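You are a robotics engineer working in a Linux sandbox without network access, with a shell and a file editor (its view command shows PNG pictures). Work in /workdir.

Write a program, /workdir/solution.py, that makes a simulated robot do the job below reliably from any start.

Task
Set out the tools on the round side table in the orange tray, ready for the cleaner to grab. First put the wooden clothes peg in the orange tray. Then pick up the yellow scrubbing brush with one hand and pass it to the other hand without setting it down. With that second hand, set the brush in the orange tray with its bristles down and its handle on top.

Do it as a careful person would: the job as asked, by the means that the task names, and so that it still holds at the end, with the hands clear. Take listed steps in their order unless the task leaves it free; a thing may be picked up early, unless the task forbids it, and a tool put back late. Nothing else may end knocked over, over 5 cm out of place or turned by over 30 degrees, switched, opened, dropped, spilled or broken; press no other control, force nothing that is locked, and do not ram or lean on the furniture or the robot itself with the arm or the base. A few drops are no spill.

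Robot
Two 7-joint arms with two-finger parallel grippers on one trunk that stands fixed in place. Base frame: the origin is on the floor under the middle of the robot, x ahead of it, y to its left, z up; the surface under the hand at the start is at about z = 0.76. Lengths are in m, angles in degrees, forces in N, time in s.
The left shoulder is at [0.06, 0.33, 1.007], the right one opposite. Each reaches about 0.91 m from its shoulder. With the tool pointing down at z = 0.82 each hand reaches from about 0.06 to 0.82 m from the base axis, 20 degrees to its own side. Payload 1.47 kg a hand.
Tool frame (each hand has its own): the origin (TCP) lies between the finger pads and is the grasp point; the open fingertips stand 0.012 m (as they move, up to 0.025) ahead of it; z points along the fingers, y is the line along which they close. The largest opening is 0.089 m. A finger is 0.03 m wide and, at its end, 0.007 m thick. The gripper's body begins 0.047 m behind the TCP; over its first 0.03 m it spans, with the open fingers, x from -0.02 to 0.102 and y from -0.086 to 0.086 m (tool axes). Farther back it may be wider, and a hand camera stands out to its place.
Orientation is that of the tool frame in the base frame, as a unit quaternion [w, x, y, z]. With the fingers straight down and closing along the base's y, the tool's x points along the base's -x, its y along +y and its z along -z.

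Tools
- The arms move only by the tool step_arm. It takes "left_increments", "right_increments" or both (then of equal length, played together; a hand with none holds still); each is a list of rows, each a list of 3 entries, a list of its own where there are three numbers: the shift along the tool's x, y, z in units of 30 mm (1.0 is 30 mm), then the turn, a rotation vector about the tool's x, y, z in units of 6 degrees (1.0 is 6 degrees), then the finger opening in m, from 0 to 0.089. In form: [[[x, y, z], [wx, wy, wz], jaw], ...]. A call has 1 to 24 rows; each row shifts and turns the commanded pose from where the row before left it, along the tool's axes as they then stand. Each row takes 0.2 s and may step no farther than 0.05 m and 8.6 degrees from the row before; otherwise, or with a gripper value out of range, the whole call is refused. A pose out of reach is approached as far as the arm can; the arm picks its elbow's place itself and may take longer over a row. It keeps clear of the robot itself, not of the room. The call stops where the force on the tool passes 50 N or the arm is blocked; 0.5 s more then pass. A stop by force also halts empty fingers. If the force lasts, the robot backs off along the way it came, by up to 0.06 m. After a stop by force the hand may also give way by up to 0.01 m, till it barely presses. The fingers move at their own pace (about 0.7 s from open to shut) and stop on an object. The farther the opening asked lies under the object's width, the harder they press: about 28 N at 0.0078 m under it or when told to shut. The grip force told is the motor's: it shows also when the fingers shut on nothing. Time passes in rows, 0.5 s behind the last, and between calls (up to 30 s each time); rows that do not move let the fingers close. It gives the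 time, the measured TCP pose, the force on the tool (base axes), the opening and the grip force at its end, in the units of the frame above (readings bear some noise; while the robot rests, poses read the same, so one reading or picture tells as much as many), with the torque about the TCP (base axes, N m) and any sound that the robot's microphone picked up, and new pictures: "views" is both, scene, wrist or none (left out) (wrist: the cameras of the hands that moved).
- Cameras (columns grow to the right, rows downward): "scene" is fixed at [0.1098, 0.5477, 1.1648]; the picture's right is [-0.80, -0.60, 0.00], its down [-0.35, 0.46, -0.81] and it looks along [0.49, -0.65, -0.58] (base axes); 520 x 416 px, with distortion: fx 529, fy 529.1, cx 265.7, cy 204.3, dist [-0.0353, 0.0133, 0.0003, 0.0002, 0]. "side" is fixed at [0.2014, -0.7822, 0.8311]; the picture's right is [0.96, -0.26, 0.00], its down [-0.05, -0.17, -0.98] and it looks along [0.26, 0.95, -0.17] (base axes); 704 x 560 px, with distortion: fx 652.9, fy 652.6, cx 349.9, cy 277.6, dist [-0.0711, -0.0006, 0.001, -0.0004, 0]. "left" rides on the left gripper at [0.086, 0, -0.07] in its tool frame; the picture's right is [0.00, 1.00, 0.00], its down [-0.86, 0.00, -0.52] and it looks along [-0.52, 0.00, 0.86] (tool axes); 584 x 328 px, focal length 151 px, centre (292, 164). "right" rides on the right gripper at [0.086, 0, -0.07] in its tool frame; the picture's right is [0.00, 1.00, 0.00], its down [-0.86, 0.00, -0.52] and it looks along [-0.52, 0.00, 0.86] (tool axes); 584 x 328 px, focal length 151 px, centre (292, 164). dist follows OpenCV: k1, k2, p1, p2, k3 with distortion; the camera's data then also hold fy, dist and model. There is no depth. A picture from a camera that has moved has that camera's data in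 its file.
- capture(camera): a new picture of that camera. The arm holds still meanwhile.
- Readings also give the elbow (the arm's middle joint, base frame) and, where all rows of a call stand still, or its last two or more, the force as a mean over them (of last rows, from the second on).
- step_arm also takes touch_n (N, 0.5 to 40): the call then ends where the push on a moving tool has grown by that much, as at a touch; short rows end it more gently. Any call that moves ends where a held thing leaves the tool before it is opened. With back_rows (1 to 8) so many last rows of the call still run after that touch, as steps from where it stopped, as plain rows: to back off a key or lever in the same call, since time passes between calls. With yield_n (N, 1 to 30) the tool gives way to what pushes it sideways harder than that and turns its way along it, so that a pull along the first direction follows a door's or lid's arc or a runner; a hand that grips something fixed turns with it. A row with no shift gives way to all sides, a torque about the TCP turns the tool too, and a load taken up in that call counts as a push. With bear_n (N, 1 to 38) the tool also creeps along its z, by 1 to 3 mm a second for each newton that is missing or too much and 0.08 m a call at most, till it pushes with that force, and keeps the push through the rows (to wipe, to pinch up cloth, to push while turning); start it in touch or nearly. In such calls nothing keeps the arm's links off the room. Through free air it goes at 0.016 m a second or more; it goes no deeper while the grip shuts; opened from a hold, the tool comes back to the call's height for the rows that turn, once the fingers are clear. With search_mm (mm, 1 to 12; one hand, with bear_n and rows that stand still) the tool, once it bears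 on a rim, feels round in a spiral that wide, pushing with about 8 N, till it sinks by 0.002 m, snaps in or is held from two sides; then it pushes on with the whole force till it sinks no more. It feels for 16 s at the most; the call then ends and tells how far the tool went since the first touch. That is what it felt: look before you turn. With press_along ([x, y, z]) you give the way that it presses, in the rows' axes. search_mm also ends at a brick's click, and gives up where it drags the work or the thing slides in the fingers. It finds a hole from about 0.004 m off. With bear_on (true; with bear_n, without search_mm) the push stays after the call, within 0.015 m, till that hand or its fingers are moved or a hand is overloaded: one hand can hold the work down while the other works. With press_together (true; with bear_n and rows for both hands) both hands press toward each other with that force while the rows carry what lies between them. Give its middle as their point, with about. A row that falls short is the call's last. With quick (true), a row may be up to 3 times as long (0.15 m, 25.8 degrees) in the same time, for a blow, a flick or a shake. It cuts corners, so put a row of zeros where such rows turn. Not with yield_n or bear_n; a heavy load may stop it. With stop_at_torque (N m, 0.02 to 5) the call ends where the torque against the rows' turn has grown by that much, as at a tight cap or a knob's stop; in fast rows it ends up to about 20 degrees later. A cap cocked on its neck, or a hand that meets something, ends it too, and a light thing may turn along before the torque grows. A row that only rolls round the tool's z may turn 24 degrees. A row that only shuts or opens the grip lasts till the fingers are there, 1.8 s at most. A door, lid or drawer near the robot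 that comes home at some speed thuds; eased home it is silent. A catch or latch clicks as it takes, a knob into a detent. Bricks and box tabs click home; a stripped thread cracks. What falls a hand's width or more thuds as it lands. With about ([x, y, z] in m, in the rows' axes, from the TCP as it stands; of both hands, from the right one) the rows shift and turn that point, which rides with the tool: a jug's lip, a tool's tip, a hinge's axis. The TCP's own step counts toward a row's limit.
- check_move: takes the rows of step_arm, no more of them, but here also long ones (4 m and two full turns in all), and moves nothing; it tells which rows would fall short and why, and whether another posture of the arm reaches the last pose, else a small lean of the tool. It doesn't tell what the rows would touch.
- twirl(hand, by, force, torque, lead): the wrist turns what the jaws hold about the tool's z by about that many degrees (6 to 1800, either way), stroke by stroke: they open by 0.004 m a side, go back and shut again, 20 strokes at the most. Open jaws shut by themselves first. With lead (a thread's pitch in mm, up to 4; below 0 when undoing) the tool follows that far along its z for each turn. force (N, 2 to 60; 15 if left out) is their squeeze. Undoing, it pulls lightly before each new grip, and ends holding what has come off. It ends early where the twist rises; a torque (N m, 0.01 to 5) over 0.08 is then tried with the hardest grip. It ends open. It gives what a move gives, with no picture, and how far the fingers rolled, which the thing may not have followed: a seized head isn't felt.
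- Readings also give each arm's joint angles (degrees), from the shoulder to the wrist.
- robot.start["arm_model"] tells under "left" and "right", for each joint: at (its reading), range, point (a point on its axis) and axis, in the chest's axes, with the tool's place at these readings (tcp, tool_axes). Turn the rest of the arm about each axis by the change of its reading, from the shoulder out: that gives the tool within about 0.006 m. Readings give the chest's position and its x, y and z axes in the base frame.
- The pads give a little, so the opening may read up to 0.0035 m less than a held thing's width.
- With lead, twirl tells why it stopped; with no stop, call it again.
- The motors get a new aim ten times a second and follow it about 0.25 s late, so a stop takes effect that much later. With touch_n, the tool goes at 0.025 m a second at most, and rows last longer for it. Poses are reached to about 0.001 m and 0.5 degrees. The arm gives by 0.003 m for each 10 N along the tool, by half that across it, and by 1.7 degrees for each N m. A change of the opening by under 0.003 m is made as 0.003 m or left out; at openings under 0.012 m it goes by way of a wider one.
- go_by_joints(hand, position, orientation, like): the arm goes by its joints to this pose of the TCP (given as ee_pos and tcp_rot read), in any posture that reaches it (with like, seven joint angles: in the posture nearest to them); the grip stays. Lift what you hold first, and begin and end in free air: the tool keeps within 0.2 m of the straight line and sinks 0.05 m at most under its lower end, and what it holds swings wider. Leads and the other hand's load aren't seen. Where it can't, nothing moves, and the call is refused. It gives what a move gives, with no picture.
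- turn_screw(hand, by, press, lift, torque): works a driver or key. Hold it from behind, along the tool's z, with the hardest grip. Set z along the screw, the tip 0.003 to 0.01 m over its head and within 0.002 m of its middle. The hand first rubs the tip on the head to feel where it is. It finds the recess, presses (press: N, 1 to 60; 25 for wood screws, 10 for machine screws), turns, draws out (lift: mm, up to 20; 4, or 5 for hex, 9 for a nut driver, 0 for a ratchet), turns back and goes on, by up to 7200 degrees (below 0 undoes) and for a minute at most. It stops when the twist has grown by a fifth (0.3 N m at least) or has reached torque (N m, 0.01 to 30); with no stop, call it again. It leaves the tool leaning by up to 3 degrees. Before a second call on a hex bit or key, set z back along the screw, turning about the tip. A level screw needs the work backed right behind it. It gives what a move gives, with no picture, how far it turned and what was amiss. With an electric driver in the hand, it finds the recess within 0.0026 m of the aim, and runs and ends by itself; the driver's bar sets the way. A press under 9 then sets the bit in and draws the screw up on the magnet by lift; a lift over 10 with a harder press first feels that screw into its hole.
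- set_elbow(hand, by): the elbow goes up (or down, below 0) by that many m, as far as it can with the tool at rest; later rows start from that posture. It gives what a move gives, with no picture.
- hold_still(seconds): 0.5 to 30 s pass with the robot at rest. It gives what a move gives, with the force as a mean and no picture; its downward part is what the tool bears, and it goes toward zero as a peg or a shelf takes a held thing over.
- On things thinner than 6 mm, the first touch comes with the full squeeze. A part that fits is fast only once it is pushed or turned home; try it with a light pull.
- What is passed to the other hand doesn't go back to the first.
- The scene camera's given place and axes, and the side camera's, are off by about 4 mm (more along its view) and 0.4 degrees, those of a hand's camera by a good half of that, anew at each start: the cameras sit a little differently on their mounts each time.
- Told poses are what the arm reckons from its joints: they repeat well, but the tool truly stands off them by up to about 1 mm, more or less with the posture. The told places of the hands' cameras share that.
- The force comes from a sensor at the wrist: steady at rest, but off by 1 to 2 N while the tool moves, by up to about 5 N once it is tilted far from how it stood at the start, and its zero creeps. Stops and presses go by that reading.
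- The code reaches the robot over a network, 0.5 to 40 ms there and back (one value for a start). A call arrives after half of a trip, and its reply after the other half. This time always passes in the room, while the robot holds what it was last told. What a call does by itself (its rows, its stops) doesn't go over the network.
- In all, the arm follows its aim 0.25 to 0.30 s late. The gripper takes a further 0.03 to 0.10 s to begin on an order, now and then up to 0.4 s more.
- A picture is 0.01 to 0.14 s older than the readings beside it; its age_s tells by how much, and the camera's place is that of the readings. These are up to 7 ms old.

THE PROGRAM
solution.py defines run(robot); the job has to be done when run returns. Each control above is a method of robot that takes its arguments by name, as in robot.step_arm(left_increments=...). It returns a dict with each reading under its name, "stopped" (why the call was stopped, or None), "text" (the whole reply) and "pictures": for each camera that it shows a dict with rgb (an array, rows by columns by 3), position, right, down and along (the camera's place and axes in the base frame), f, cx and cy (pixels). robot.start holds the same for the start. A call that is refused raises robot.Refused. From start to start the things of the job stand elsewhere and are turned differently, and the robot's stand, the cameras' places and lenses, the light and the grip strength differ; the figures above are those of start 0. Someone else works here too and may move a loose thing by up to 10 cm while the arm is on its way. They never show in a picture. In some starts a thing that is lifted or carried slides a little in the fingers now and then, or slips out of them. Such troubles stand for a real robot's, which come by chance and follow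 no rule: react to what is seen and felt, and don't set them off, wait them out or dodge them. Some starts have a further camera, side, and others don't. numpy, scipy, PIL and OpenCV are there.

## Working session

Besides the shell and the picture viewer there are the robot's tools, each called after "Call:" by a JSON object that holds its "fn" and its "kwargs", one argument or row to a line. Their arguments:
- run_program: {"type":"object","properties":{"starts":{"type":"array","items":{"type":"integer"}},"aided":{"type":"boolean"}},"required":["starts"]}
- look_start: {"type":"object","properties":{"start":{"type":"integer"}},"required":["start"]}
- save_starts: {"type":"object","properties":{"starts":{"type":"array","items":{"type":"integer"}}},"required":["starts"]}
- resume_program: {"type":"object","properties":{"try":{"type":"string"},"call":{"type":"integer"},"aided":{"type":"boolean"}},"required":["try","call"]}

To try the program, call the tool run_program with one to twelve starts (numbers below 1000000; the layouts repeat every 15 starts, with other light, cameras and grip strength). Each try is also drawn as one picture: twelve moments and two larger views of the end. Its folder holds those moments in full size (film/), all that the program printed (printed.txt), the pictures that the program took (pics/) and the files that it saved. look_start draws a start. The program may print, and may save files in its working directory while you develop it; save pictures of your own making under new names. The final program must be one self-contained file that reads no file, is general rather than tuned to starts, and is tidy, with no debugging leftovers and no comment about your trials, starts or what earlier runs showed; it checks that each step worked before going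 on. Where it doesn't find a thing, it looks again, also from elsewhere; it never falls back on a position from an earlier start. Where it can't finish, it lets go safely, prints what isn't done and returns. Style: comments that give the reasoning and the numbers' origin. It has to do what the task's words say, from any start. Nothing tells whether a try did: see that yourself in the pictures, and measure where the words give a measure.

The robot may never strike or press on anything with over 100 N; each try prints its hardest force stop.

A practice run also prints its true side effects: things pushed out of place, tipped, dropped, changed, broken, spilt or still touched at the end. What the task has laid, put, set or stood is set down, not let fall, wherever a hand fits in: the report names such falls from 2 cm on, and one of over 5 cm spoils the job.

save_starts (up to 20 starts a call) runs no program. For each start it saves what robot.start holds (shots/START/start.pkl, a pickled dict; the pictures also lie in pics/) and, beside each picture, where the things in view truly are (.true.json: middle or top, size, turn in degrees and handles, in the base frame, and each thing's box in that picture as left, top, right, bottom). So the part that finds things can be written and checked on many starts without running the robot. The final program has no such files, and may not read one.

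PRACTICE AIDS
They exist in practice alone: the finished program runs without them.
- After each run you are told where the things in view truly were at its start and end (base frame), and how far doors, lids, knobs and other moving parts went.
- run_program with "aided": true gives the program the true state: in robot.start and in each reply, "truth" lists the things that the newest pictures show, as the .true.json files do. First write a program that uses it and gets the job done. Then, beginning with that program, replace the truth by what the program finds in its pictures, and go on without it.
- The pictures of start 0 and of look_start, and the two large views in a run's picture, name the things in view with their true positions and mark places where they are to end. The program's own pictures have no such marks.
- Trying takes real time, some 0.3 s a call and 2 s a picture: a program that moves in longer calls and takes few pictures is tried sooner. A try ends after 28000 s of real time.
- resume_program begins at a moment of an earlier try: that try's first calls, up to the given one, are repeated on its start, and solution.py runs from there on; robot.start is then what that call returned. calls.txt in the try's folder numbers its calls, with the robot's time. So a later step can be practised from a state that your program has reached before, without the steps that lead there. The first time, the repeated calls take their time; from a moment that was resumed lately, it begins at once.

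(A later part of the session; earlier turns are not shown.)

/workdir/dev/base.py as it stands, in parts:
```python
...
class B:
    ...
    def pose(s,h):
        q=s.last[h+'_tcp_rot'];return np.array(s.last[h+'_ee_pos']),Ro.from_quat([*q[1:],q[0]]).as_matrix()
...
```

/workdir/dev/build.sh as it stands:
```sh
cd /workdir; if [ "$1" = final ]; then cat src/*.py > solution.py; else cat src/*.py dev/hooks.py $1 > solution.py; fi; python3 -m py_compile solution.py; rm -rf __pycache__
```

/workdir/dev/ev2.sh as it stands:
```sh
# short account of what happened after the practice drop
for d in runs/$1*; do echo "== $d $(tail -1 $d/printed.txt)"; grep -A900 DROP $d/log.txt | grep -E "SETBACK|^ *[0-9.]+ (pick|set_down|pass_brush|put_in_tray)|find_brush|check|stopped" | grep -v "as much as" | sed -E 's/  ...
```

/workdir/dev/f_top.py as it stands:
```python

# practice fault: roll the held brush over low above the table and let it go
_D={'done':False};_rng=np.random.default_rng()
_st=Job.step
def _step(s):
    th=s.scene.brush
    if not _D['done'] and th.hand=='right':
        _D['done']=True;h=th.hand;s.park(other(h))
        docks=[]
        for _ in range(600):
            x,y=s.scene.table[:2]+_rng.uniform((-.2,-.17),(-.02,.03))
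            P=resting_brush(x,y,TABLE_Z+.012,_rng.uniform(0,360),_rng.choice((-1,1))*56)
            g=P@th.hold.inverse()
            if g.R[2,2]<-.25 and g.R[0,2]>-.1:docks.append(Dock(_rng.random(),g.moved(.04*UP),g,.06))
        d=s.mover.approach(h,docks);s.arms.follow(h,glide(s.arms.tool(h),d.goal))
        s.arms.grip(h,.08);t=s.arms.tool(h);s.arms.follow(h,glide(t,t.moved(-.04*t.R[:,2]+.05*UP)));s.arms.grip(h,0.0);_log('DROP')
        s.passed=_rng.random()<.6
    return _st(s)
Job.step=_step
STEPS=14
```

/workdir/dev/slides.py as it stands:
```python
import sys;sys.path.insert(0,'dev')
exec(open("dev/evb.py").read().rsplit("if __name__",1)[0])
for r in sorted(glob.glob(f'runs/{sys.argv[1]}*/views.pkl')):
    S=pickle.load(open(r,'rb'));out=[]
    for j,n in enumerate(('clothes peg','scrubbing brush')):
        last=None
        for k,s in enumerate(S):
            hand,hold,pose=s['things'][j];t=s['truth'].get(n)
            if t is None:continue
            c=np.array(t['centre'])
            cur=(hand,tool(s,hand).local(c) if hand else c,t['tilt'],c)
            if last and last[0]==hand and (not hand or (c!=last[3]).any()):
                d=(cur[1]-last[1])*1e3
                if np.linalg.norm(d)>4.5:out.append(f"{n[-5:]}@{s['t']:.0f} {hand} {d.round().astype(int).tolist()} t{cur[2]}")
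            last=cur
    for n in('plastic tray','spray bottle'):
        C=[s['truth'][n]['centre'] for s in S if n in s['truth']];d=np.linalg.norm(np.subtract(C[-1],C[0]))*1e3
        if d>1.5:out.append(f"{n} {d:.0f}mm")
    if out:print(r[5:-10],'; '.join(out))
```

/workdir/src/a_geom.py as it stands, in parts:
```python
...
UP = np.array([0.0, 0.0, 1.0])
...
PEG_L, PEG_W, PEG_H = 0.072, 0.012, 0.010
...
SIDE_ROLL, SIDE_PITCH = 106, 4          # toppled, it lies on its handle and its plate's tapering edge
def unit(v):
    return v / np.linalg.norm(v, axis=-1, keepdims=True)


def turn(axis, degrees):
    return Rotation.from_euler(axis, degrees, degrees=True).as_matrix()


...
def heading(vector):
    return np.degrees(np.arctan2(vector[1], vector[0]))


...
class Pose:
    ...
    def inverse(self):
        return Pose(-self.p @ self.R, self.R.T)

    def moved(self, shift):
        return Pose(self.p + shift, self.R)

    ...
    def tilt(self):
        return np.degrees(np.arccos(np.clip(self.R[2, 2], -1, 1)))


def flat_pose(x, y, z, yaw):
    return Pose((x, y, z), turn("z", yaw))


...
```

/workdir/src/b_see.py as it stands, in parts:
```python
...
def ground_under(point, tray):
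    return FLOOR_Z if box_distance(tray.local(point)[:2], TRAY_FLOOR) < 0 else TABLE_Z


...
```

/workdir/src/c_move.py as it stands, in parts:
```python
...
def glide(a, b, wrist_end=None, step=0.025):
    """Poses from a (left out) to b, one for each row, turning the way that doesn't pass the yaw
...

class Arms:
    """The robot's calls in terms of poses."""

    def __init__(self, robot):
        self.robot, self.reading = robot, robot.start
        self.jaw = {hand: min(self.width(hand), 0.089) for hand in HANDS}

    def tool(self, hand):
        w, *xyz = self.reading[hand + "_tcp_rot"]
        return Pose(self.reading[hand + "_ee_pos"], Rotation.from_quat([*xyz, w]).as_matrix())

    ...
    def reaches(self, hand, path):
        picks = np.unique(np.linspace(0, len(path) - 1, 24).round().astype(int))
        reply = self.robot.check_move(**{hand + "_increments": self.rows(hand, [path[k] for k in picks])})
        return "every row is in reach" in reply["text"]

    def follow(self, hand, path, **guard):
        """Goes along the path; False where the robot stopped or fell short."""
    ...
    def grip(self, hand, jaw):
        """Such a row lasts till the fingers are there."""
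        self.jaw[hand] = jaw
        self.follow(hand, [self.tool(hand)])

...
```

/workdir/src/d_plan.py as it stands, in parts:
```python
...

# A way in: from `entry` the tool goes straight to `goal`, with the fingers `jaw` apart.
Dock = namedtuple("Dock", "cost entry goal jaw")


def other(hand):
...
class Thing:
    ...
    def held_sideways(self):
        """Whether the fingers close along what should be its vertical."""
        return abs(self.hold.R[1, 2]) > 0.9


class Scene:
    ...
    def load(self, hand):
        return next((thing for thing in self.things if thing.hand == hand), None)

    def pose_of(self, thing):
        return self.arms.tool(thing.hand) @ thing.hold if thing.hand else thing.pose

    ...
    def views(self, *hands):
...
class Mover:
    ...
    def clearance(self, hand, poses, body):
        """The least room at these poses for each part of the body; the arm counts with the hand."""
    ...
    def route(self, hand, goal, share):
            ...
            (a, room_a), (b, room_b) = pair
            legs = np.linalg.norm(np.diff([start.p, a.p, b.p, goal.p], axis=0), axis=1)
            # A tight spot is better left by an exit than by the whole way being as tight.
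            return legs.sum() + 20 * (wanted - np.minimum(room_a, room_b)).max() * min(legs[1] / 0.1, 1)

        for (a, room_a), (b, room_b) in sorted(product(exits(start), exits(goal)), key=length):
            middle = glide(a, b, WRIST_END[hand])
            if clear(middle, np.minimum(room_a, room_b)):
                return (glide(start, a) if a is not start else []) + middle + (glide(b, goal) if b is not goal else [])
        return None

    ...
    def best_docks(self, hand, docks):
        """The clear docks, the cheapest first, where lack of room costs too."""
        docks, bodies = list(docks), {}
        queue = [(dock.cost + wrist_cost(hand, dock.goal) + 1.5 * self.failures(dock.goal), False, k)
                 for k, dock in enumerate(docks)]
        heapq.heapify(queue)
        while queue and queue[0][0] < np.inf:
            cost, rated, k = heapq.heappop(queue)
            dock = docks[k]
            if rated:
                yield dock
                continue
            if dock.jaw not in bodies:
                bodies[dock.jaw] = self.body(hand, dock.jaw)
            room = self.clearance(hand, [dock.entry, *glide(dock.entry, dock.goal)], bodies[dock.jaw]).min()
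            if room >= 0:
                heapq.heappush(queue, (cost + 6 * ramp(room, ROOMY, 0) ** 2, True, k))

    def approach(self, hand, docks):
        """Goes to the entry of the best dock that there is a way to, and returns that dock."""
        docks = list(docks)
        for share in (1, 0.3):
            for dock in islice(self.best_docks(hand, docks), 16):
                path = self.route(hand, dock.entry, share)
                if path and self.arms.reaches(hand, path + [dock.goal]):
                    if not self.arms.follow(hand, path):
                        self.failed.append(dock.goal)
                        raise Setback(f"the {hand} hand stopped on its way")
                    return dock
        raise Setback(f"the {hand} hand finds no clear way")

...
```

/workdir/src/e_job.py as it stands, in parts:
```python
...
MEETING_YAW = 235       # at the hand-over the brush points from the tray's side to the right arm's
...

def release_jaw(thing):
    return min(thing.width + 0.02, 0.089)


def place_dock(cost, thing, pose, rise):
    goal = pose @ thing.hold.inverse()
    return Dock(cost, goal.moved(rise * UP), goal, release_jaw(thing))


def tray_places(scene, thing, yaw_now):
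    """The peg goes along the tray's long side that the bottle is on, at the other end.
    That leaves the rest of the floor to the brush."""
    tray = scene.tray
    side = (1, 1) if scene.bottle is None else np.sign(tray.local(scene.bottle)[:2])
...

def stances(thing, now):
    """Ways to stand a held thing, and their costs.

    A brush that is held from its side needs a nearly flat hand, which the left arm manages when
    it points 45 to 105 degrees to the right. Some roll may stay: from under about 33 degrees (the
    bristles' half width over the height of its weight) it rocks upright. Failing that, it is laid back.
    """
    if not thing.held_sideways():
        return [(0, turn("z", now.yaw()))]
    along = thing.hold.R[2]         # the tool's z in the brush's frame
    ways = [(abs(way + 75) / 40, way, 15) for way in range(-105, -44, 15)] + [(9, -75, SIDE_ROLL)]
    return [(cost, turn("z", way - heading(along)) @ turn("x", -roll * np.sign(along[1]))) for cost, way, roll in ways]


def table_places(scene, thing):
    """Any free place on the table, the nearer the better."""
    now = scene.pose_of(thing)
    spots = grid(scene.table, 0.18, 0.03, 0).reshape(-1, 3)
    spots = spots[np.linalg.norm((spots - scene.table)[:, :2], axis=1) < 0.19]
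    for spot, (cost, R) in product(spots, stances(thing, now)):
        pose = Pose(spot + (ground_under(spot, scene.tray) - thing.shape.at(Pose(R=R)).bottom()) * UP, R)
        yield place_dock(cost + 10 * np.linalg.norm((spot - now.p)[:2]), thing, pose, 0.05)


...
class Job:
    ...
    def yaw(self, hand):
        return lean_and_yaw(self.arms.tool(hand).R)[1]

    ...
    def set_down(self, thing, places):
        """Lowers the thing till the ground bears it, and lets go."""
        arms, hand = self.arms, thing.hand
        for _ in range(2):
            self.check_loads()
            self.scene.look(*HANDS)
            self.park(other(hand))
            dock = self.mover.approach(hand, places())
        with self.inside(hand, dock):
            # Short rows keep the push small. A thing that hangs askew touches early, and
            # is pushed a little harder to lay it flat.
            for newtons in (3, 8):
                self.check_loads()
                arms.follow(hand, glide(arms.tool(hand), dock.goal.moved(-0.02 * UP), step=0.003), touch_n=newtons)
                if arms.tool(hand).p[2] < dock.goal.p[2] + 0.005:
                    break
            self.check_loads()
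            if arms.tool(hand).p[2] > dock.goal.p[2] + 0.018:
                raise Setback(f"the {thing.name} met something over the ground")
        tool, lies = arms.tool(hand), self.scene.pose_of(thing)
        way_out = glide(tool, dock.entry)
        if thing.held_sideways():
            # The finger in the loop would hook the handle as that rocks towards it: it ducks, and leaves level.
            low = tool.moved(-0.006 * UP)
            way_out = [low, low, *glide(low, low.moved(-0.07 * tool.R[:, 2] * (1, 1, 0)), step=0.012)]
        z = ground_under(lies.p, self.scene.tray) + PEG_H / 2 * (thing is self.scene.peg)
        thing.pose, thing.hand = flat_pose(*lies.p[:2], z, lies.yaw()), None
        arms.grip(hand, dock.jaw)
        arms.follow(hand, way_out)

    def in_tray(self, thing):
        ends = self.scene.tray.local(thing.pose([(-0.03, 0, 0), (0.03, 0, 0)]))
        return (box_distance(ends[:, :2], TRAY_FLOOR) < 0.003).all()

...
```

```bash
cd /workdir && f(){ grep -v "find_peg\|view" | cut -c1-175; }; grep -A400 DROP runs/019_start145/log.txt | f | grep -v "refit\|w 35\.\|w 88"| sed -n '8,40p'; echo ======; grep -A400 DROP runs/019_start150/log.txt | f | grep -v "w 35\."| sed -n '1,70p' | grep -v "dock\|tray lr err\[-\?[0-3], -\?[0-5]," | tail -42
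```

```text
 104.1     find_brush lr err[-1, -1, -1] y-1 t106/106 m0.86
 107.8   dock l c0.6 [429, -48, 554] y211 l16 jaw 0.036 room 7 cpu0.2
 108.8   dock l c0.4 [429, -49, 554] y212 l16 jaw 0.036 room 7 cpu0.2
 115.9   #92 l 1 [429, -48, 554] y212 l17 w 18.2 F [0, 0, 0] [13, 67, 26, 103, -103, 18, -26] e 1.08 
 116.9   #93 l 1 [428, -48, 566] y212 l16 w 18.2 F [0, 0, -1] [13, 65, 26, 105, -101, 18, -28] e 1.09 
 116.9 set_down brush
 116.9     find_tray lr None
 116.9     find_held_brush lr err[-2, -2, 1] y-1 t106/105 m0.89 was err[0, -2, 0] y-1 t106/105
 123.6   #97 l 24 [451, -70, 675] y323 l56 w 18.2 F [0, -1, -2] [-39, 104, 61, 112, -146, 16, 70] e 0.91 
 126.6   #98 l 12 [489, -107, 665] y14 l74 w 18.2 F [-1, 0, -2] [-28, 118, 68, 84, -173, -10, 142] e 0.85 
 126.6 SETBACK the left hand stopped on its way
 126.6 set_down brush
 126.6     find_tray lr None
 126.6     find_held_brush lr err[0, -2, -2] y2 t16/13 m0.83 was err[0, 3, -1] y0 t17/13
 126.6   check left hand would fall short: row 1, 2 (row 1: joint 2, 5 at its end (1 is at the shoulder); short by 0.017 m and 2.0 degrees; another posture of the arm reaches 
 126.6   check left hand would fall short: row 2, 3 (row 2: joint 2, 5 at its end (1 is at the shoulder); short by 0.014 m and 2.0 degrees; another posture of the arm reaches 
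 126.6   check left hand would fall short: row 1, 2, 3 (row 1: joint 2, 5 at its end (1 is at the shoulder); short by 0.01 m and 1.0 degrees; another posture of the arm reache
 126.6   check left hand would fall short: row 2, 4 (row 2: joint 2, 5 at its end (1 is at the shoulder); short by 0.018 m and 1.0 degrees; another posture of the arm reaches 
 129.9   #106 l 4 [474, -124, 656] y2 l74 w 18.2 F [-1, 0, -2] [-10, 113, 65, 61, -167, -33, 146] e 0.87 
 129.9   dock l c0.6 [475, -124, 606] y1 l75 jaw 0.038 room 23 cpu1.6
 129.9     find_tray lr None
 129.9     find_held_brush lr err[-1, -2, -2] y1 t13/12 m0.92 was err[0, -2, -2] y2 t15/12
 132.1   #110 l 4 [475, -119, 658] y16 l72 w 18.2 F [-1, 0, -2] [-27, 118, 67, 86, -173, -6, 144] e 0.85 
 132.1   dock l c0.0 [474, -120, 606] y16 l73 jaw 0.038 room 37 cpu0.4
 132.9   #111 l 24 [475, -119, 658] y16 l72 w 18.2 F [0, 0, -2] [-27, 118, 67, 86, -173, -6, 144] e 0.85 
 134.2   #112 l 24 [475, -118, 650] y16 l71 w 18.2 F [-1, 0, -1] [-26, 118, 67, 85, -173, -7, 144] e 0.85 
 135.2   #113 l 1 [475, -118, 659] y16 l72 w 18.2 F [0, 0, -1] [-27, 118, 67, 86, -172, -7, 143] e 0.85 
 135.2 SETBACK the brush met something over the ground
 135.2 set_down brush
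 135.2     find_tray lr None
 135.2     find_held_brush lr err[0, -2, -2] y1 t16/15 m0.81 was err[-1, -2, -2] y0 t15/15
 135.2   check left hand would fall short: row 1, 3 (row 1: joint 2, 5 at its end (1 is at the shoulder); short by 0.007 m and 1.0 degrees; another posture of the arm reaches 
 135.2   check left hand would fall short: row 1, 3 (row 1: joint 2, 5 at its end (1 is at the shoulder); short by 0.022 m and 1.0 degrees; another posture of the arm reaches 
======
  95.1     refit_brush l err[0, 2, -1] y1 t106/106 m0.92
  97.5   #89 l 9 [464, -118, 554] y235 l17 w 36.0 F [0, 0, 0] [39, 68, 7, 90, -62, 14, -25] e 1.07 
  97.5     refit_brush l err[1, 2, -1] y1 t106/106 m0.82
  98.7   #91 l 1 [463, -118, 554] y234 l17 w 18.0 F [0, 0, 0] [39, 68, 7, 90, -62, 14, -25] e 1.07 
  99.6   #92 l 1 [463, -117, 565] y234 l17 w 18.0 F [0, 0, -1] [38, 66, 8, 92, -62, 14, -26] e 1.08 
  99.6 set_down brush
  99.6     find_tray lr None
  99.6     find_held_brush lr err[-2, 0, 3] y-1 t108/106 m0.86 was err[2, 1, -1] y1 t106/106
 106.2   #96 l 24 [483, -111, 667] y353 l66 w 18.0 F [0, 0, -2] [17, 76, 13, 102, -50, -55, 59] e 1.03 
 108.1   #97 l 7 [528, -151, 650] y16 l77 w 18.0 F [0, 0, -2] [14, 97, 22, 68, -69, -51, 95] e 0.92 
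 108.1     find_tray lr None
 108.1     find_held_brush lr err[3, 1, -1] y6 t14/13 m0.83 was err[0, 4, 2] y2 t15/13
 109.4   #101 l 1 [527, -148, 654] y17 l76 w 18.0 F [0, -1, -2] [13, 95, 22, 71, -69, -51, 95] e 0.93 
 113.8   #102 l 24 [527, -149, 604] y16 l77 w 18.0 F [0, -1, -1] [17, 109, 22, 49, -76, -50, 105] e 0.86 stopped in row 19 (left hand): the force on the tool changed by as muc
 114.7   #103 l 1 [527, -149, 605] y16 l76 w 38.1 F [0, -1, -1] [17, 109, 22, 49, -76, -50, 106] e 0.87 
 117.0   #104 l 8 [510, -84, 600] y16 l77 w 38.1 F [0, -1, -1] [8, 102, 19, 70, -72, -57, 92] e 0.9 
 122.5   #106 l 24 [474, 157, 758] y241 l28 w 38.1 F [0, 0, -2] [26, 37, -28, 120, -106, -45, 1] e 1.21 
 125.7   #107 l 13 [449, 289, 840] y165 l0 w 38.1 F [0, 0, -1] [35, 26, -39, 110, -158, -50, -29] e 1.25 
 127.4   #108 l 6 [430, 217, 959] y165 l0 w 38.1 F [0, 0, -1] [51, 17, -42, 102, -168, -66, -10] e 1.27 
 132.4   #109 l 0 [430, 217, 960] y165 l0 w 38.1 F [0, 0, -2] [-89, 40, 118, 132, -36, 72, -148] e 1.25 
 134.2   #110 l 6 [450, 291, 840] y165 l0 w 38.1 F [0, -1, -1] [-87, 38, 94, 140, -48, 55, -154] e 1.24 
 134.2 pick left brush
 137.7   #112 l 14 [460, -30, 719] y180 l1 w 38.1 F [0, 0, -1] [-4, 53, 52, 108, -56, 50, -102] e 1.16 
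 138.9   #113 l 1 [460, -31, 719] y180 l0 w 88.5 F [0, 0, -1] [-4, 53, 52, 108, -56, 49, -103] e 1.16 
 138.9     refit_brush lr err[-2, -4, 0] y1 t0/0 m0.59
 138.9     find_brush lr err[-2, -4, 0] y0 t0/0 m0.59
 142.5   #117 l 8 [570, 105, 741] y180 l0 w 88.5 F [0, 0, -1] [-22, 52, 53, 104, -53, 52, -124] e 1.16 
 142.5     refit_brush lr err[-2, -5, 0] y1 t0/0 m0.97
 147.3   #121 l 15 [474, -174, 673] y197 l30 w 88.5 F [0, 0, -2] [33, 66, 36, 80, -79, 60, -60] e 1.09 
 147.3     refit_brush l err[-4, -2, 0] y-3 t0/0 m0.12
 148.1   #123 l 1 [474, -174, 674] y197 l30 w 88.5 F [1, 0, -2] [33, 65, 36, 80, -80, 60, -59] e 1.09 
 148.1 SETBACK the brush has moved
 148.1 pick left brush
 151.5   #125 l 13 [501, 98, 740] y150 l0 w 88.5 F [0, 0, -1] [-27, 47, 57, 118, -56, 47, -146] e 1.18 
 151.5     refit_brush lr err[-3, -5, 0] y1 t0/0 m0.86
 151.5     find_brush lr err[-3, -5, 0] y1 t0/0 m0.86
 155.9   #129 l 12 [449, -182, 673] y197 l30 w 88.5 F [0, 0, -2] [36, 64, 35, 81, -78, 61, -57] e 1.09 
 155.9     refit_brush l err[2, 1, 0] y2 t0/0 m-0.05
 156.8   #131 l 1 [449, -182, 673] y197 l30 w 88.5 F [0, 0, -1] [36, 64, 35, 82, -78, 60, -56] e 1.1 
 156.8 SETBACK the brush has moved
 156.8 pick left brush
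 160.1   #133 l 12 [500, 98, 742] y150 l0 w 88.5 F [0, 0, -1] [-26, 46, 57, 118, -55, 47, -146] e 1.19 
```

View /workdir/runs/019_start150/film.png

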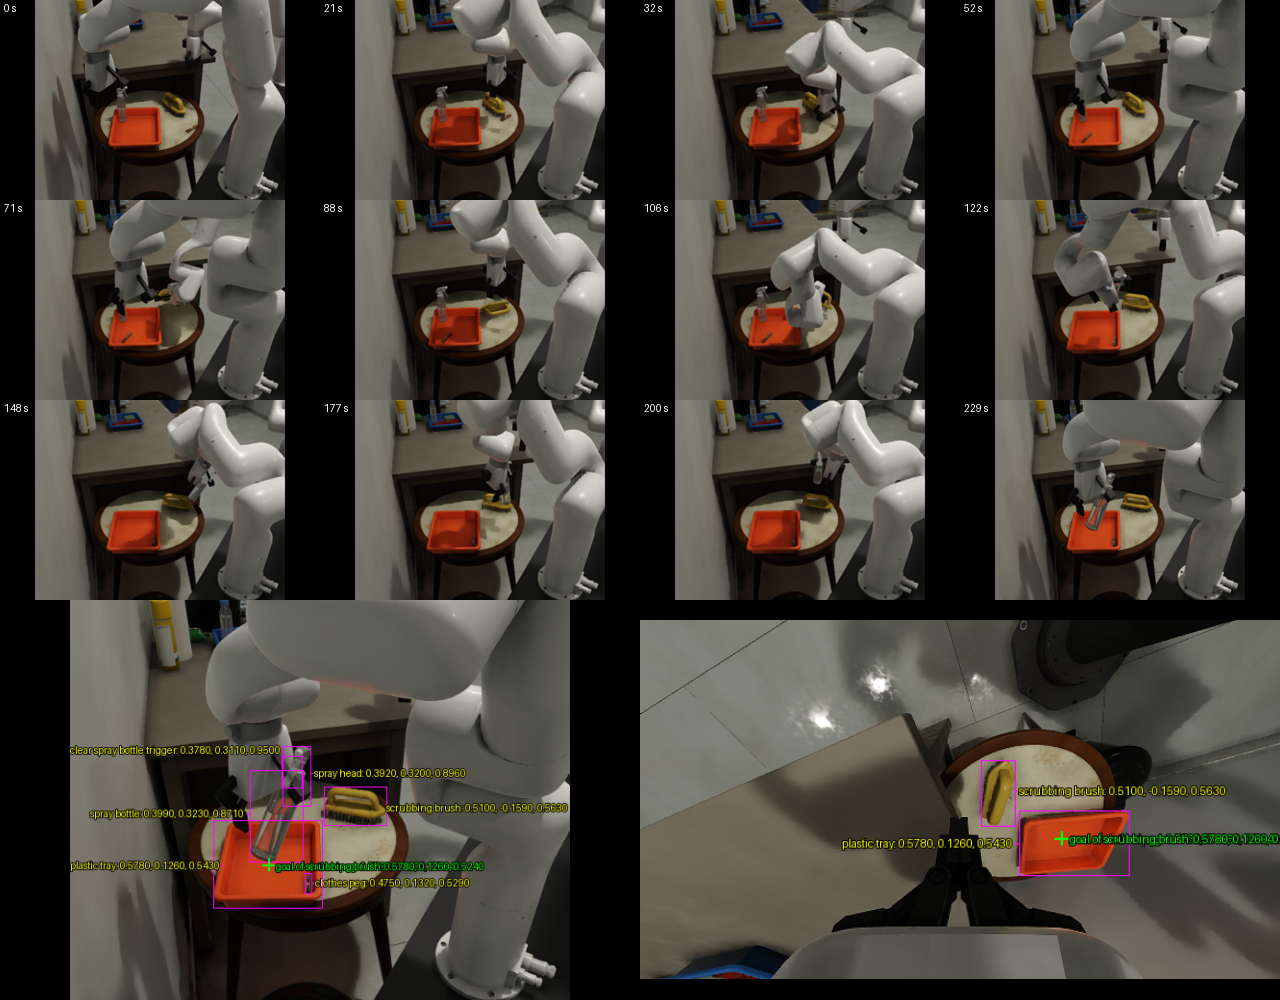

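```bash
cd /workdir && export OMP_NUM_THREADS=1 && python3 dev/slides.py 019_start145 | cut -c1-400; python3 - <<'EOF'
import pickle,numpy as np
S=pickle.load(open('runs/019_start145/views.pkl','rb'))
for s in S[-12:]:print(round(s['t']),s['truth']['plastic tray']['centre'],s['truth']['spray bottle']['centre'],s['left_ee_pos'],s['left_elbow'],None if s['bottle'] is None else s['bottle'].round(3))
EOF
grep -A400 DROP runs/019_start145/log.txt | grep "  #" | cut -c1-200 | tail -12
```

```text
019_start145 s peg@192 None [36, 26, 0] t0; brush@20 None [19, -55, 0] t0; brush@104 None [-41, 110, -16] t106; plastic tray 38mm; spray bottle 123mm
130 [0.594, 0.099, 0.543] [0.703, 0.063, 0.596] [0.4741, -0.1235, 0.6557] [0.3259, 0.3289, 0.873] [0.695 0.056 0.524]
135 [0.594, 0.099, 0.543] [0.703, 0.063, 0.596] [0.4752, -0.1181, 0.659] [0.304, 0.401, 0.8522] [0.695 0.056 0.524]
138 [0.594, 0.099, 0.543] [0.703, 0.063, 0.596] [0.4734, -0.0957, 0.6535] [0.3271, 0.3579, 0.8791] [0.695 0.056 0.524]
144 [0.594, 0.099, 0.543] [0.703, 0.063, 0.596] [0.4734, -0.0897, 0.6561] [0.2969, 0.4249, 0.854] [0.695 0.056 0.524]
148 [0.594, 0.099, 0.543] [0.703, 0.063, 0.596] [0.4743, -0.0658, 0.6571] [0.3332, 0.3821, 0.9001] [0.695 0.056 0.524]
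156 [0.594, 0.099, 0.543] [0.703, 0.063, 0.596] [0.4416, -0.061, 0.6571] [0.2771, 0.4651, 0.8551] [0.695 0.056 0.524]
159 [0.594, 0.099, 0.543] [0.703, 0.063, 0.596] [0.4453, -0.0356, 0.6565] [0.3249, 0.4229, 0.908] [0.695 0.056 0.524]
192 [0.612, 0.132, 0.543] [0.814, 0.099, 0.556] [0.4357, -0.1056, 0.6898] [0.327, 0.2871, 1.1322] [0.695 0.056 0.524]
197 [0.612, 0.132, 0.543] [0.814, 0.099, 0.556] [0.4977, -0.0355, 0.6404] [0.3401, 0.2409, 1.0531] [0.711 0.062 0.524]
202 [0.612, 0.132, 0.543] [0.814, 0.099, 0.556] [0.4887, -0.0245, 0.5924] [0.3449, 0.2471, 1.0299] [0.711 0.062 0.524]
204 [0.612, 0.132, 0.543] [0.814, 0.099, 0.556] [0.4811, -0.0171, 0.5536] [0.3451, 0.2431, 1.0112] [0.711 0.062 0.524]
206 [0.612, 0.132, 0.543] [0.814, 0.099, 0.556] [0.4817, -0.017, 0.566] [0.3448, 0.2449, 1.019] [0.711 0.062 0.524]
 186.2   #161 l 6 [449, 290, 840] y165 l0 w 38.0 F [-1, 0, 0] [-87, 39, 94, 140, -49, 56, -153] e 1.24 
 190.3   #163 l 17 [436, -106, 690] y140 l25 w 38.0 F [0, 0, 0] [1, 58, 49, 112, -103, 34, -100] e 1.13 
 191.5   #164 l 1 [436, -106, 690] y140 l25 w 88.8 F [0, 0, 0] [1, 58, 49, 112, -103, 34, -100] e 1.13 
 197.3   #168 l 18 [498, -36, 640] y209 l17 w 88.8 F [0, 0, 0] [10, 74, 47, 74, -52, 72, -85] e 1.05 
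 198.3   #171 l 1 [499, -35, 640] y210 l17 w 88.8 F [0, 0, 0] [10, 74, 47, 74, -51, 72, -85] e 1.05 
 199.5   #172 l 1 [499, -35, 640] y210 l17 w 36.0 F [0, 0, 0] [10, 74, 47, 74, -51, 72, -85] e 1.05 
 202.0   #173 l 10 [489, -24, 592] y210 l16 w 36.0 F [0, 0, 0] [9, 78, 46, 75, -55, 67, -84] e 1.03 
 204.2   #175 l 8 [481, -17, 554] y211 l16 w 36.0 F [0, 0, 0] [10, 82, 43, 74, -56, 64, -82] e 1.01 
 205.2   #177 l 1 [481, -17, 554] y211 l16 w 18.2 F [0, 0, 0] [10, 82, 43, 74, -56, 64, -82] e 1.01 
 206.2   #178 l 1 [482, -17, 566] y211 l17 w 18.2 F [0, 0, -2] [10, 80, 44, 76, -56, 65, -82] e 1.02 
 208.4   #182 l 19 [439, 24, 638] y209 l9 w 0.0 F [0, 0, -1] [-9, 64, 50, 108, -60, 52, -77] e 1.1 stopped in row 6 (left hand): the held thing left the tool; the commanded pose is now the measured on
 212.0   #184 l 14 [450, 290, 840] y165 l0 w 0.0 F [0, 0, 0] [-85, 44, 94, 139, -53, 60, -150] e 1.22 
```

```bash
cd /workdir && export OMP_NUM_THREADS=1 && python3 - <<'EOF'
p='src/d_plan.py';s=open(p).read()
s=s.replace('''# A way in: from `entry` the tool goes straight to `goal`, with the fingers `jaw` apart.
Dock = namedtuple("Dock", "cost entry goal jaw")
''','''# A way in: from `entry` the tool goes straight to `goal`, with the fingers `jaw` apart.
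# Having let go there, the empty hand leaves by the poses in `way_out`.
Dock = namedtuple("Dock", "cost entry goal jaw way_out", defaults=[()])
''')
s=s.replace('''            room = self.clearance(hand, [dock.entry, *glide(dock.entry, dock.goal)], bodies[dock.jaw]).min()
            if room >= 0:
''','''            room = self.clearance(hand, [dock.entry, *glide(dock.entry, dock.goal)], bodies[dock.jaw]).min()
            if room >= 0 and dock.way_out:
                room = min(room, *self.clearance(hand, through(dock.goal, *dock.way_out), bodies[dock.jaw][:1]))
            if room >= 0:
''')
s=s.replace("self.arms.reaches(hand, path + [dock.goal])","self.arms.reaches(hand, path + through(dock.entry, dock.goal, *dock.way_out))")
s=s.replace('''                return (glide(start, a) if a is not start else []) + middle + (glide(b, goal) if b is not goal else [])
''','''                return through(start, a) + middle + through(b, goal)
''')
open(p,'w').write(s)
p='src/c_move.py';s=open(p).read()
s=s.replace('''class Arms:
''','''def through(*poses):
    """The glides from each of these poses to the next."""
    return [pose for a, b in zip(poses, poses[1:]) if a is not b for pose in glide(a, b)]


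class Arms:
''')
open(p,'w').write(s)
p='src/e_job.py';s=open(p).read()
a=s.index('def stances');b=s.index('def table_places')
s=s[:a]+'''def stances(thing, now):
    """Ways to stand a held thing, and their costs.

    A brush that is held from its side needs a hand that leans far, which the left arm does best
    when it points about as at the hand-over. 25 degrees of roll may stay: from under about 33 (the
    bristles' half width over the height of its weight) it rocks upright. Failing that, it is laid back.
    """
    if not thing.held_sideways():
        return [(0, turn("z", now.yaw()))]
    along = thing.hold.R[2]         # the tool's z in the brush's frame
    level = turn("z", MEETING_YAW - heading(along))
    ways = [(abs(twist - 10) / 20, twist, 25) for twist in (-20, -5, 10, 25, 40)] + [(9, 0, SIDE_ROLL)]
    return [(cost, turn("z", twist) @ level @ turn("x", -roll * np.sign(along[1]))) for cost, twist, roll in ways]


'''+s[b:]
s=s.replace('''    goal = pose @ thing.hold.inverse()
    return Dock(cost, goal.moved(rise * UP), goal, release_jaw(thing))
''','''    goal = pose @ thing.hold.inverse()
    way_out = [goal.moved(rise * UP)]
    if thing.held_sideways() and pose.tilt() < 45:
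        # The finger in the loop would hook the handle, so it first goes along as the brush rocks upright.
        rocked = goal.moved(-0.03 * unit(goal.R[:, 2] * (1, 1, 0)) - 0.006 * UP)
        way_out = [rocked, rocked.moved(-0.06 * goal.R[:, 2])]
    return Dock(cost, goal.moved(rise * UP), goal, min(thing.width + 0.02, 0.089), way_out)
''')
s=s.replace('''def release_jaw(thing):
    return min(thing.width + 0.02, 0.089)


''','')
a=s.index("        tool, lies = arms.tool(hand)");b=s.index("    def in_tray")
s=s[:a]+'''        lies, miss = self.scene.pose_of(thing), arms.tool(hand).p - dock.goal.p
        z = ground_under(lies.p, self.scene.tray) + PEG_H / 2 * (thing is self.scene.peg)
        thing.pose, thing.hand = flat_pose(*lies.p[:2], z, lies.yaw()), None
        arms.grip(hand, dock.jaw)
        arms.follow(hand, through(arms.tool(hand), *[pose.moved(miss) for pose in dock.way_out]))

'''+s[b:]
open(p,'w').write(s)
EOF
sh dev/build.sh dev/f_top.py
```

```text
(no output)
```

Call:
{"fn": "run_program", "kwargs": {
  "starts": [145,150,151,152,153,154],
  "aided": true
}}

```text
start 145: the program ran to its end; ended at 185 s after 157 calls; force stops 0; side effects: none; picture: runs/020_start145/film.png
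truly, at the start (base frame, m): clothes peg middle [0.394, -0.046, 0.526], turned -169.0 degrees; orange tray top [0.594, 0.099, 0.524], turned -57.0 degrees; scrubbing brush middle [0.488, -0.123, 0.563], turned 173.0 degrees; plastic tray middle [0.594, 0.099, 0.543], turned -57.0 degrees; clear spray bottle trigger middle [0.69, 0.04, 0.675], turned to -0.0 degrees (shut 0.0, open 20.0); spray head middle [0.699, 0.055, 0.621], turned 62.0 degrees; spray bottle middle [0.703, 0.063, 0.596], turned 62.0 degrees; round side table middle [0.607, -0.032, 0.261], turned -45.0 degrees; floor bin lid middle [0.372, 0.346, 0.331], turned to -0.0 degrees (shut 0.0, open 98.0)
truly, at the end (base frame, m): clothes peg middle [0.609, 0.155, 0.529], turned 139.0 degrees; orange tray top [0.594, 0.099, 0.524], turned -57.0 degrees; scrubbing brush middle [0.568, 0.086, 0.566], turned -57.0 degrees; spray head middle [0.699, 0.055, 0.621], turned 62.0 degrees; clear spray bottle trigger middle [0.69, 0.04, 0.675], turned to -0.0 degrees (shut 0.0, open 20.0); plastic tray middle [0.594, 0.099, 0.543], turned -57.0 degrees; spray bottle middle [0.703, 0.063, 0.596], turned 62.0 degrees
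truly, parts that move: clear spray bottle trigger turns from 0 (shut) to 20 (open) degrees: -0 at the start, -0 to -0 on the way, -0 at the end; floor bin lid turns from 0 (shut) to 98 (open) degrees: -0 at the start, -0 to -0 on the way, -0 at the end
Setback: the brush slipped out.
Done.

start 150: the program ran to its end; ended at 162 s after 143 calls; force stops 0; side effects: none; picture: runs/020_start150/film.png
truly, at the start (base frame, m): clothes peg middle [0.372, -0.044, 0.526], turned -107.0 degrees; orange tray top [0.59, 0.103, 0.524], turned -57.0 degrees; scrubbing brush middle [0.519, -0.139, 0.563], turned 158.0 degrees; spray head middle [0.695, 0.06, 0.621], turned 62.0 degrees; clear spray bottle trigger middle [0.686, 0.044, 0.675], turned to -0.0 degrees (shut 0.0, open 20.0); plastic tray middle [0.59, 0.103, 0.543], turned -57.0 degrees; spray bottle middle [0.699, 0.067, 0.596], turned 62.0 degrees; round side table middle [0.602, -0.028, 0.261], turned -45.0 degrees
truly, at the end (base frame, m): clothes peg middle [0.603, 0.162, 0.529], turned -87.0 degrees; orange tray top [0.59, 0.103, 0.524], turned -57.0 degrees; scrubbing brush middle [0.569, 0.09, 0.566], turned -41.0 degrees; spray head middle [0.695, 0.06, 0.621], turned 62.0 degrees; clear spray bottle trigger middle [0.686, 0.044, 0.675], turned to -0.0 degrees (shut 0.0, open 20.0); plastic tray middle [0.59, 0.103, 0.543], turned -57.0 degrees; spray bottle middle [0.699, 0.067, 0.596], turned 62.0 degrees
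truly, parts that move: clear spray bottle trigger turns from 0 (shut) to 20 (open) degrees: -0 at the start, -0 to -0 on the way, -0 at the end; floor bin lid turns from 0 (shut) to 98 (open) degrees: -0 at the start, -0 to -0 on the way, -0 at the end
Setback: the peg has moved.
Setback: the brush slipped out.
Done.

start 151: the program ran to its end; ended at 192 s after 160 calls; force stops 0; side effects: none; picture: runs/020_start151/film.png
truly, at the start (base frame, m): clothes peg middle [0.424, 0.013, 0.526], turned 140.0 degrees; orange tray top [0.658, 0.176, 0.524], turned -57.0 degrees; scrubbing brush middle [0.546, -0.105, 0.563], turned -87.0 degrees; spray head middle [0.763, 0.133, 0.621], turned 62.0 degrees; clear spray bottle trigger middle [0.755, 0.117, 0.675], turned to -0.0 degrees (shut 0.0, open 20.0); plastic tray middle [0.658, 0.176, 0.543], turned -57.0 degrees; spray bottle middle [0.767, 0.14, 0.596], turned 62.0 degrees; round side table middle [0.671, 0.045, 0.261], turned -45.0 degrees
truly, at the end (base frame, m): clothes peg middle [0.673, 0.238, 0.529], turned 153.0 degrees; orange tray top [0.658, 0.176, 0.524], turned -57.0 degrees; scrubbing brush middle [0.637, 0.166, 0.566], turned -57.0 degrees; plastic tray middle [0.658, 0.176, 0.543], turned -57.0 degrees; spray head middle [0.763, 0.133, 0.621], turned 62.0 degrees; clear spray bottle trigger middle [0.755, 0.117, 0.675], turned to -0.0 degrees (shut 0.0, open 20.0); spray bottle middle [0.767, 0.14, 0.596], turned 62.0 degrees
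truly, parts that move: clear spray bottle trigger turns from 0 (shut) to 20 (open) degrees: -0 at the start, -0 to -0 on the way, -0 at the end; floor bin lid turns from 0 (shut) to 98 (open) degrees: -0 at the start, -0 to -0 on the way, -0 at the end
Setback: the brush slipped out.
Done.

start 152: the program ran to its end; ended at 177 s after 139 calls; force stops 0; side effects: none; picture: runs/020_start152/film.png
truly, at the start (base frame, m): clothes peg middle [0.559, -0.085, 0.526], turned -39.0 degrees; orange tray top [0.626, 0.137, 0.524], turned -57.0 degrees; scrubbing brush middle [0.51, -0.114, 0.563], turned -45.0 degrees; spray head middle [0.731, 0.094, 0.621], turned 62.0 degrees; clear spray bottle trigger middle [0.723, 0.078, 0.675], turned to -0.0 degrees (shut 0.0, open 20.0); plastic tray middle [0.626, 0.137, 0.543], turned -57.0 degrees; spray bottle middle [0.735, 0.101, 0.596], turned 62.0 degrees; round side table middle [0.639, 0.006, 0.261], turned -45.0 degrees
truly, at the end (base frame, m): clothes peg middle [0.642, 0.2, 0.529], turned -72.0 degrees; orange tray top [0.626, 0.137, 0.524], turned -57.0 degrees; scrubbing brush middle [0.604, 0.123, 0.566], turned -41.0 degrees; spray head middle [0.731, 0.094, 0.621], turned 62.0 degrees; plastic tray middle [0.626, 0.137, 0.543], turned -57.0 degrees; clear spray bottle trigger middle [0.723, 0.078, 0.675], turned to -0.0 degrees (shut 0.0, open 20.0); spray bottle middle [0.735, 0.101, 0.596], turned 62.0 degrees
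truly, parts that move: clear spray bottle trigger turns from 0 (shut) to 20 (open) degrees: -0 at the start, -0 to -0 on the way, -0 at the end; floor bin lid turns from 0 (shut) to 98 (open) degrees: -0 at the start, -0 to -0 on the way, -0 at the end
Setback: the brush has moved.
Setback: the brush slipped out.
Done.

start 153: the program ran to its end; ended at 190 s after 154 calls; force stops 0; side effects: none; picture: runs/020_start153/film.png
truly, at the start (base frame, m): clothes peg middle [0.429, 0.042, 0.526], turned -94.0 degrees; orange tray top [0.589, 0.175, 0.524], turned -57.0 degrees; scrubbing brush middle [0.481, -0.064, 0.563], turned 42.0 degrees; spray head middle [0.694, 0.131, 0.621], turned 62.0 degrees; clear spray bottle trigger middle [0.685, 0.115, 0.675], turned to -0.0 degrees (shut 0.0, open 20.0); spray bottle middle [0.698, 0.139, 0.596], turned 62.0 degrees; plastic tray middle [0.589, 0.175, 0.543], turned -57.0 degrees; round side table middle [0.602, 0.043, 0.261], turned -45.0 degrees
truly, at the end (base frame, m): clothes peg middle [0.597, 0.244, 0.529], turned -86.0 degrees; orange tray top [0.589, 0.175, 0.524], turned -57.0 degrees; scrubbing brush middle [0.565, 0.167, 0.566], turned 124.0 degrees; spray head middle [0.694, 0.131, 0.621], turned 62.0 degrees; clear spray bottle trigger middle [0.685, 0.115, 0.675], turned to -0.0 degrees (shut 0.0, open 20.0); plastic tray middle [0.589, 0.175, 0.543], turned -57.0 degrees; spray bottle middle [0.698, 0.139, 0.596], turned 62.0 degrees
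truly, parts that move: clear spray bottle trigger turns from 0 (shut) to 20 (open) degrees: -0 at the start, -0 to -0 on the way, -0 at the end; floor bin lid turns from 0 (shut) to 98 (open) degrees: -0 at the start, -0 to -0 on the way, -0 at the end
Setback: the brush slipped out.
Done.

start 154: the program ran to its end; ended at 231 s after 202 calls; force stops 0; side effects: none; picture: runs/020_start154/film.png
truly, at the start (base frame, m): clothes peg middle [0.441, -0.02, 0.526], turned -134.0 degrees; orange tray top [0.597, 0.096, 0.524], turned -57.0 degrees; scrubbing brush middle [0.469, -0.137, 0.563], turned 19.0 degrees; spray head middle [0.702, 0.052, 0.621], turned 62.0 degrees; clear spray bottle trigger middle [0.694, 0.036, 0.675], turned to -0.0 degrees (shut 0.0, open 20.0); spray bottle middle [0.706, 0.059, 0.596], turned 62.0 degrees; plastic tray middle [0.597, 0.096, 0.543], turned -57.0 degrees; round side table middle [0.61, -0.036, 0.261], turned -45.0 degrees
truly, at the end (base frame, m): clothes peg middle [0.611, 0.16, 0.529], turned -89.0 degrees; orange tray top [0.595, 0.098, 0.524], turned -59.0 degrees; scrubbing brush middle [0.572, 0.092, 0.566], turned -59.0 degrees; spray head middle [0.698, 0.051, 0.621], turned 60.0 degrees; clear spray bottle trigger middle [0.69, 0.036, 0.675], turned to -0.0 degrees (shut 0.0, open 20.0); plastic tray middle [0.595, 0.098, 0.543], turned -59.0 degrees; spray bottle middle [0.703, 0.059, 0.596], turned 60.0 degrees
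truly, parts that move: clear spray bottle trigger turns from 0 (shut) to 20 (open) degrees: -0 at the start, -0 to -0 on the way, -0 at the end; floor bin lid turns from 0 (shut) to 98 (open) degrees: -0 at the start, -0 to -0 on the way, -0 at the end
Setback: the brush slipped out.
Setback: the brush isn't in view.
Setback: the brush has moved.
Done.
```

```bash
cd /workdir && export OMP_NUM_THREADS=1; sh dev/ev2.sh 020 48 12; python3 dev/summ.py 020 | cut -c1-420; grep -A400 DROP runs/020_start154/log.txt | grep -v "find_peg\|view" | grep -A34 "set_down" | cut -c1-150 | head -36
```

```text
== runs/020_start145 Done.
 73.3 pick right brush| 79.5 find_brush lr [-5, -1, -1] y-1 t106/106 m0| 98.2 set_down brush| 118.8 pick right brush| 133.0 pass_brush| 154.3 put_in_tray brush| 154.3 set_down brush|
== runs/020_start150 Done.
 79.9 pick left brush| 86.8 find_brush lr [-2, 2, -1] y-1 t106/106 m0.| 99.1 set_down brush| 123.1 pick left brush| 141.3 put_in_tray brush| 141.3 set_down brush|
== runs/020_start151 Done.
 72.5 pick right brush| 76.7 find_brush lr [-4, -1, -1] y-0 t106/106 m0| 94.3 set_down brush| 116.6 pick right brush| 121.1 find_brush lr [-2, -1, 0] y-1 t0/0 m0.86| 134.6 pass_brush| 157.3 put_in_tray brush| 157.3 set_down brush| 185.6 find_brush lr [-3, -2, 0] y-1 t0/0 m0.54| 188.6 find_brush lr [2, 2, 0] y1 t0/0 m0.67|
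== runs/020_start152 Done.
 90.2 pick left brush| 101.4 find_brush lr [-4, -1, -1] y0 t106/106 m0| 116.5 set_down brush| 138.0 pick left brush| 156.0 put_in_tray brush| 156.0 set_down brush|
== runs/020_start153 Done.
 72.5 pick right brush| 77.5 find_brush lr [-3, -5, -1] y1 t106/106 m0.| 96.7 set_down brush| 117.0 pick right brush| 132.9 pass_brush| 156.3 put_in_tray brush| 156.3 set_down brush|
== runs/020_start154 Done.
 67.0 pick right brush| 72.0 find_brush lr [-1, 2, -1] y1 t106/106 m0.5| 75.7 find_brush lr [-2, 4, -1] y1 t106/106 m0.5| 78.2 find_brush lr [-3, 10, -1] y1 t106/106 m0.| 81.6 find_brush lr [-1, 2, -1] y1 t106/106 m0.5| 86.5 find_brush lr [0, 3, -1] y0 t106/106 m0.50| 94.9 find_brush lr [1, 2, -1] y-0 t106/106 m0.4| 94.9 SETBACK the brush isn't in view| 94.9 pick right brush| 101.8 find_brush lr [-1, 3, -1] y1 t106/106 m0.| 105.7 find_brush lr [-2, 3, -1] y1 t106/106 m0.| 108.5 find_brush lr [-2, 6, -1] y2 t106/106 m0.|
020_start145 185.3 peg:9mm,y0,t0/0,s0.58@79.5 low held_brush 0.58@98.2 peg:14mm,y5,t0/0,s0.5@121.9
020_start150 162.3 peg:9mm,y-2,t0/0,s0.72@3.9 [18.3 the peg has moved] peg:13mm,y-3,t0/0,s0.89@141.3
020_start151 192.4 brush:3mm,y-179,t0/0,s0.71@5.3 _brush:4mm,y179,t0/0,s0.68@9.9 _brush:11mm,y176,t0/0,s0.84@13.4 _brush:14mm,y176,t0/0,s1.0@18.5 _brush:7mm,y177,t0/0,s0.8@22.9 chk@22.9 chk@22.9 chk@22.9 peg:9mm,y14,t0/0,s0.49@134.6 peg:9mm,y13,t0/0,s0.49@134.6 peg:8mm,y-3,t0/0,s0.68@165.9 low _brush 0.54@185.6 low brush 0.54@185.6
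020_start152 177.4 room4@pickp [15.8 the brush has moved]
020_start153 189.7 
020_start154 230.5 low brush 0.5@72.0 low brush 0.58@75.7 low brush 0.51@78.2 low brush 0.54@81.6 low brush 0.5@86.5 low brush 0.47@94.9 [94.9 the brush isn't in view] low brush 0.5@101.8 low brush 0.52@105.7 low _brush -0.62@162.1 [163.1 the brush has moved] low _brush -0.08@166.8
 126.5 set_down brush
 126.5     find_tray lr None
 126.5     find_held_brush lr err[2, 2, 0] y-3 t107/106 m0.85 was err[4, -2, 0] y-3 t106/106
 133.0   #116 l 24 [463, -135, 650] y312 l53 w 18.1 F [1, 0, -1] [-12, 85, 53, 106, -19, 2, -30] e 1.0 
 135.6   #117 l 10 [508, -172, 653] y354 l67 w 18.1 F [0, 0, -1] [-11, 100, 63, 87, -1, 18, -13] e 0.93 
 135.6   dock l c1.5 [508, -172, 604] y353 l67 jaw 0.038 room 32 cpu0.7
 135.6     find_tray lr None
 135.6     find_held_brush lr err[-2, -1, 0] y-1 t26/24 m0.88 was err[-3, 0, 1] y-2 t25/24
 137.3   #121 l 2 [476, -141, 656] y352 l68 w 18.1 F [1, 0, -1] [-20, 99, 62, 99, -2, 14, -16] e 0.94 
 137.3   dock l c1.2 [477, -141, 605] y352 l68 jaw 0.038 room 36 cpu0.5
 141.7   #122 l 24 [477, -142, 606] y352 l69 w 18.1 F [1, 0, 0] [-17, 106, 61, 92, -3, 16, -21] e 0.9 stopped in row 19 (left hand): the force on the 
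 142.6   #123 l 1 [477, -142, 606] y352 l68 w 38.4 F [0, 0, -1] [-17, 106, 61, 91, -3, 17, -20] e 0.9 
 144.2   #124 l 5 [491, -57, 622] y352 l68 w 38.0 F [1, 0, 0] [-30, 100, 58, 101, -3, 21, -22] e 0.93 
 149.7   #126 l 24 [461, 204, 785] y212 l17 w 38.0 F [0, 0, 0] [-69, 53, 77, 136, -52, 45, -103] e 1.18 
 151.9   #127 l 8 [450, 290, 840] y165 l0 w 38.0 F [0, 0, 0] [-85, 50, 95, 138, -58, 64, -147] e 1.2 
 151.9   dock l c0.0 [450, 290, 840] y165 l0 jaw 0.038 room 133 cpu0.2
 151.9 pick right brush
 155.0   #129 r 12 [468, -35, 721] y180 l0 w 88.8 F [0, 0, 0] [-13, 46, 50, 116, -54, 44, -109] e 1.18 
 155.0   dock r c0.0 [468, -36, 721] y180 l0 jaw 0.089 room 108 cpu0.2
 155.0     find_tray lr err[-1, 2, -22] y1 t0/0
 155.0     refit_brush lr err[0, 1, 0] y-0 t0/0 m0.76
 155.0     find_brush lr err[0, 0, 0] y-0 t0/0 m0.75
 157.4   #133 r 4 [422, -112, 683] y169 l15 w 88.8 F [0, 0, 0] [-7, 34, 34, 136, -89, 25, -64] e 1.23 
 157.4   dock r c0.4 [446, -117, 596] y170 l15 jaw 0.06 room 15 cpu0.2
 157.4     refit_brush r err[-2, 0, 0] y-0 t0/0 m1.00
 158.4   #136 r 1 [421, -113, 684] y170 l15 w 88.8 F [0, 0, 0] [-7, 34, 34, 136, -87, 26, -66] e 1.23 
 158.4   dock r c0.4 [444, -117, 596] y170 l15 jaw 0.06 room 15 cpu0.2
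 159.6   #137 r 1 [421, -113, 683] y170 l15 w 60.1 F [0, 0, 0] [-7, 34, 34, 136, -87, 26, -66] e 1.23 
 162.1   #138 r 10 [434, -116, 635] y170 l15 w 60.1 F [0, 0, 0] [-4, 44, 29, 129, -98, 26, -59] e 1.19 
 162.1     refit_brush r err[-33, 50, 0] y-5 t0/0 m-0.62
 163.1   #140 r 2 [420, -113, 683] y170 l15 w 60.1 F [0, 0, 0] [-8, 34, 34, 136, -89, 26, -65] e 1.22 
 163.1 SETBACK the brush has moved
 163.1 pick right brush
 165.9   #142 r 10 [507, 94, 742] y150 l0 w 60.1 F [0, 0, 0] [10, 56, 45, 88, -46, 55, -81] e 1.14 
 165.9   dock r c0.0 [508, 94, 741] y150 l0 jaw 0.06 room 81 cpu0.2
--
```

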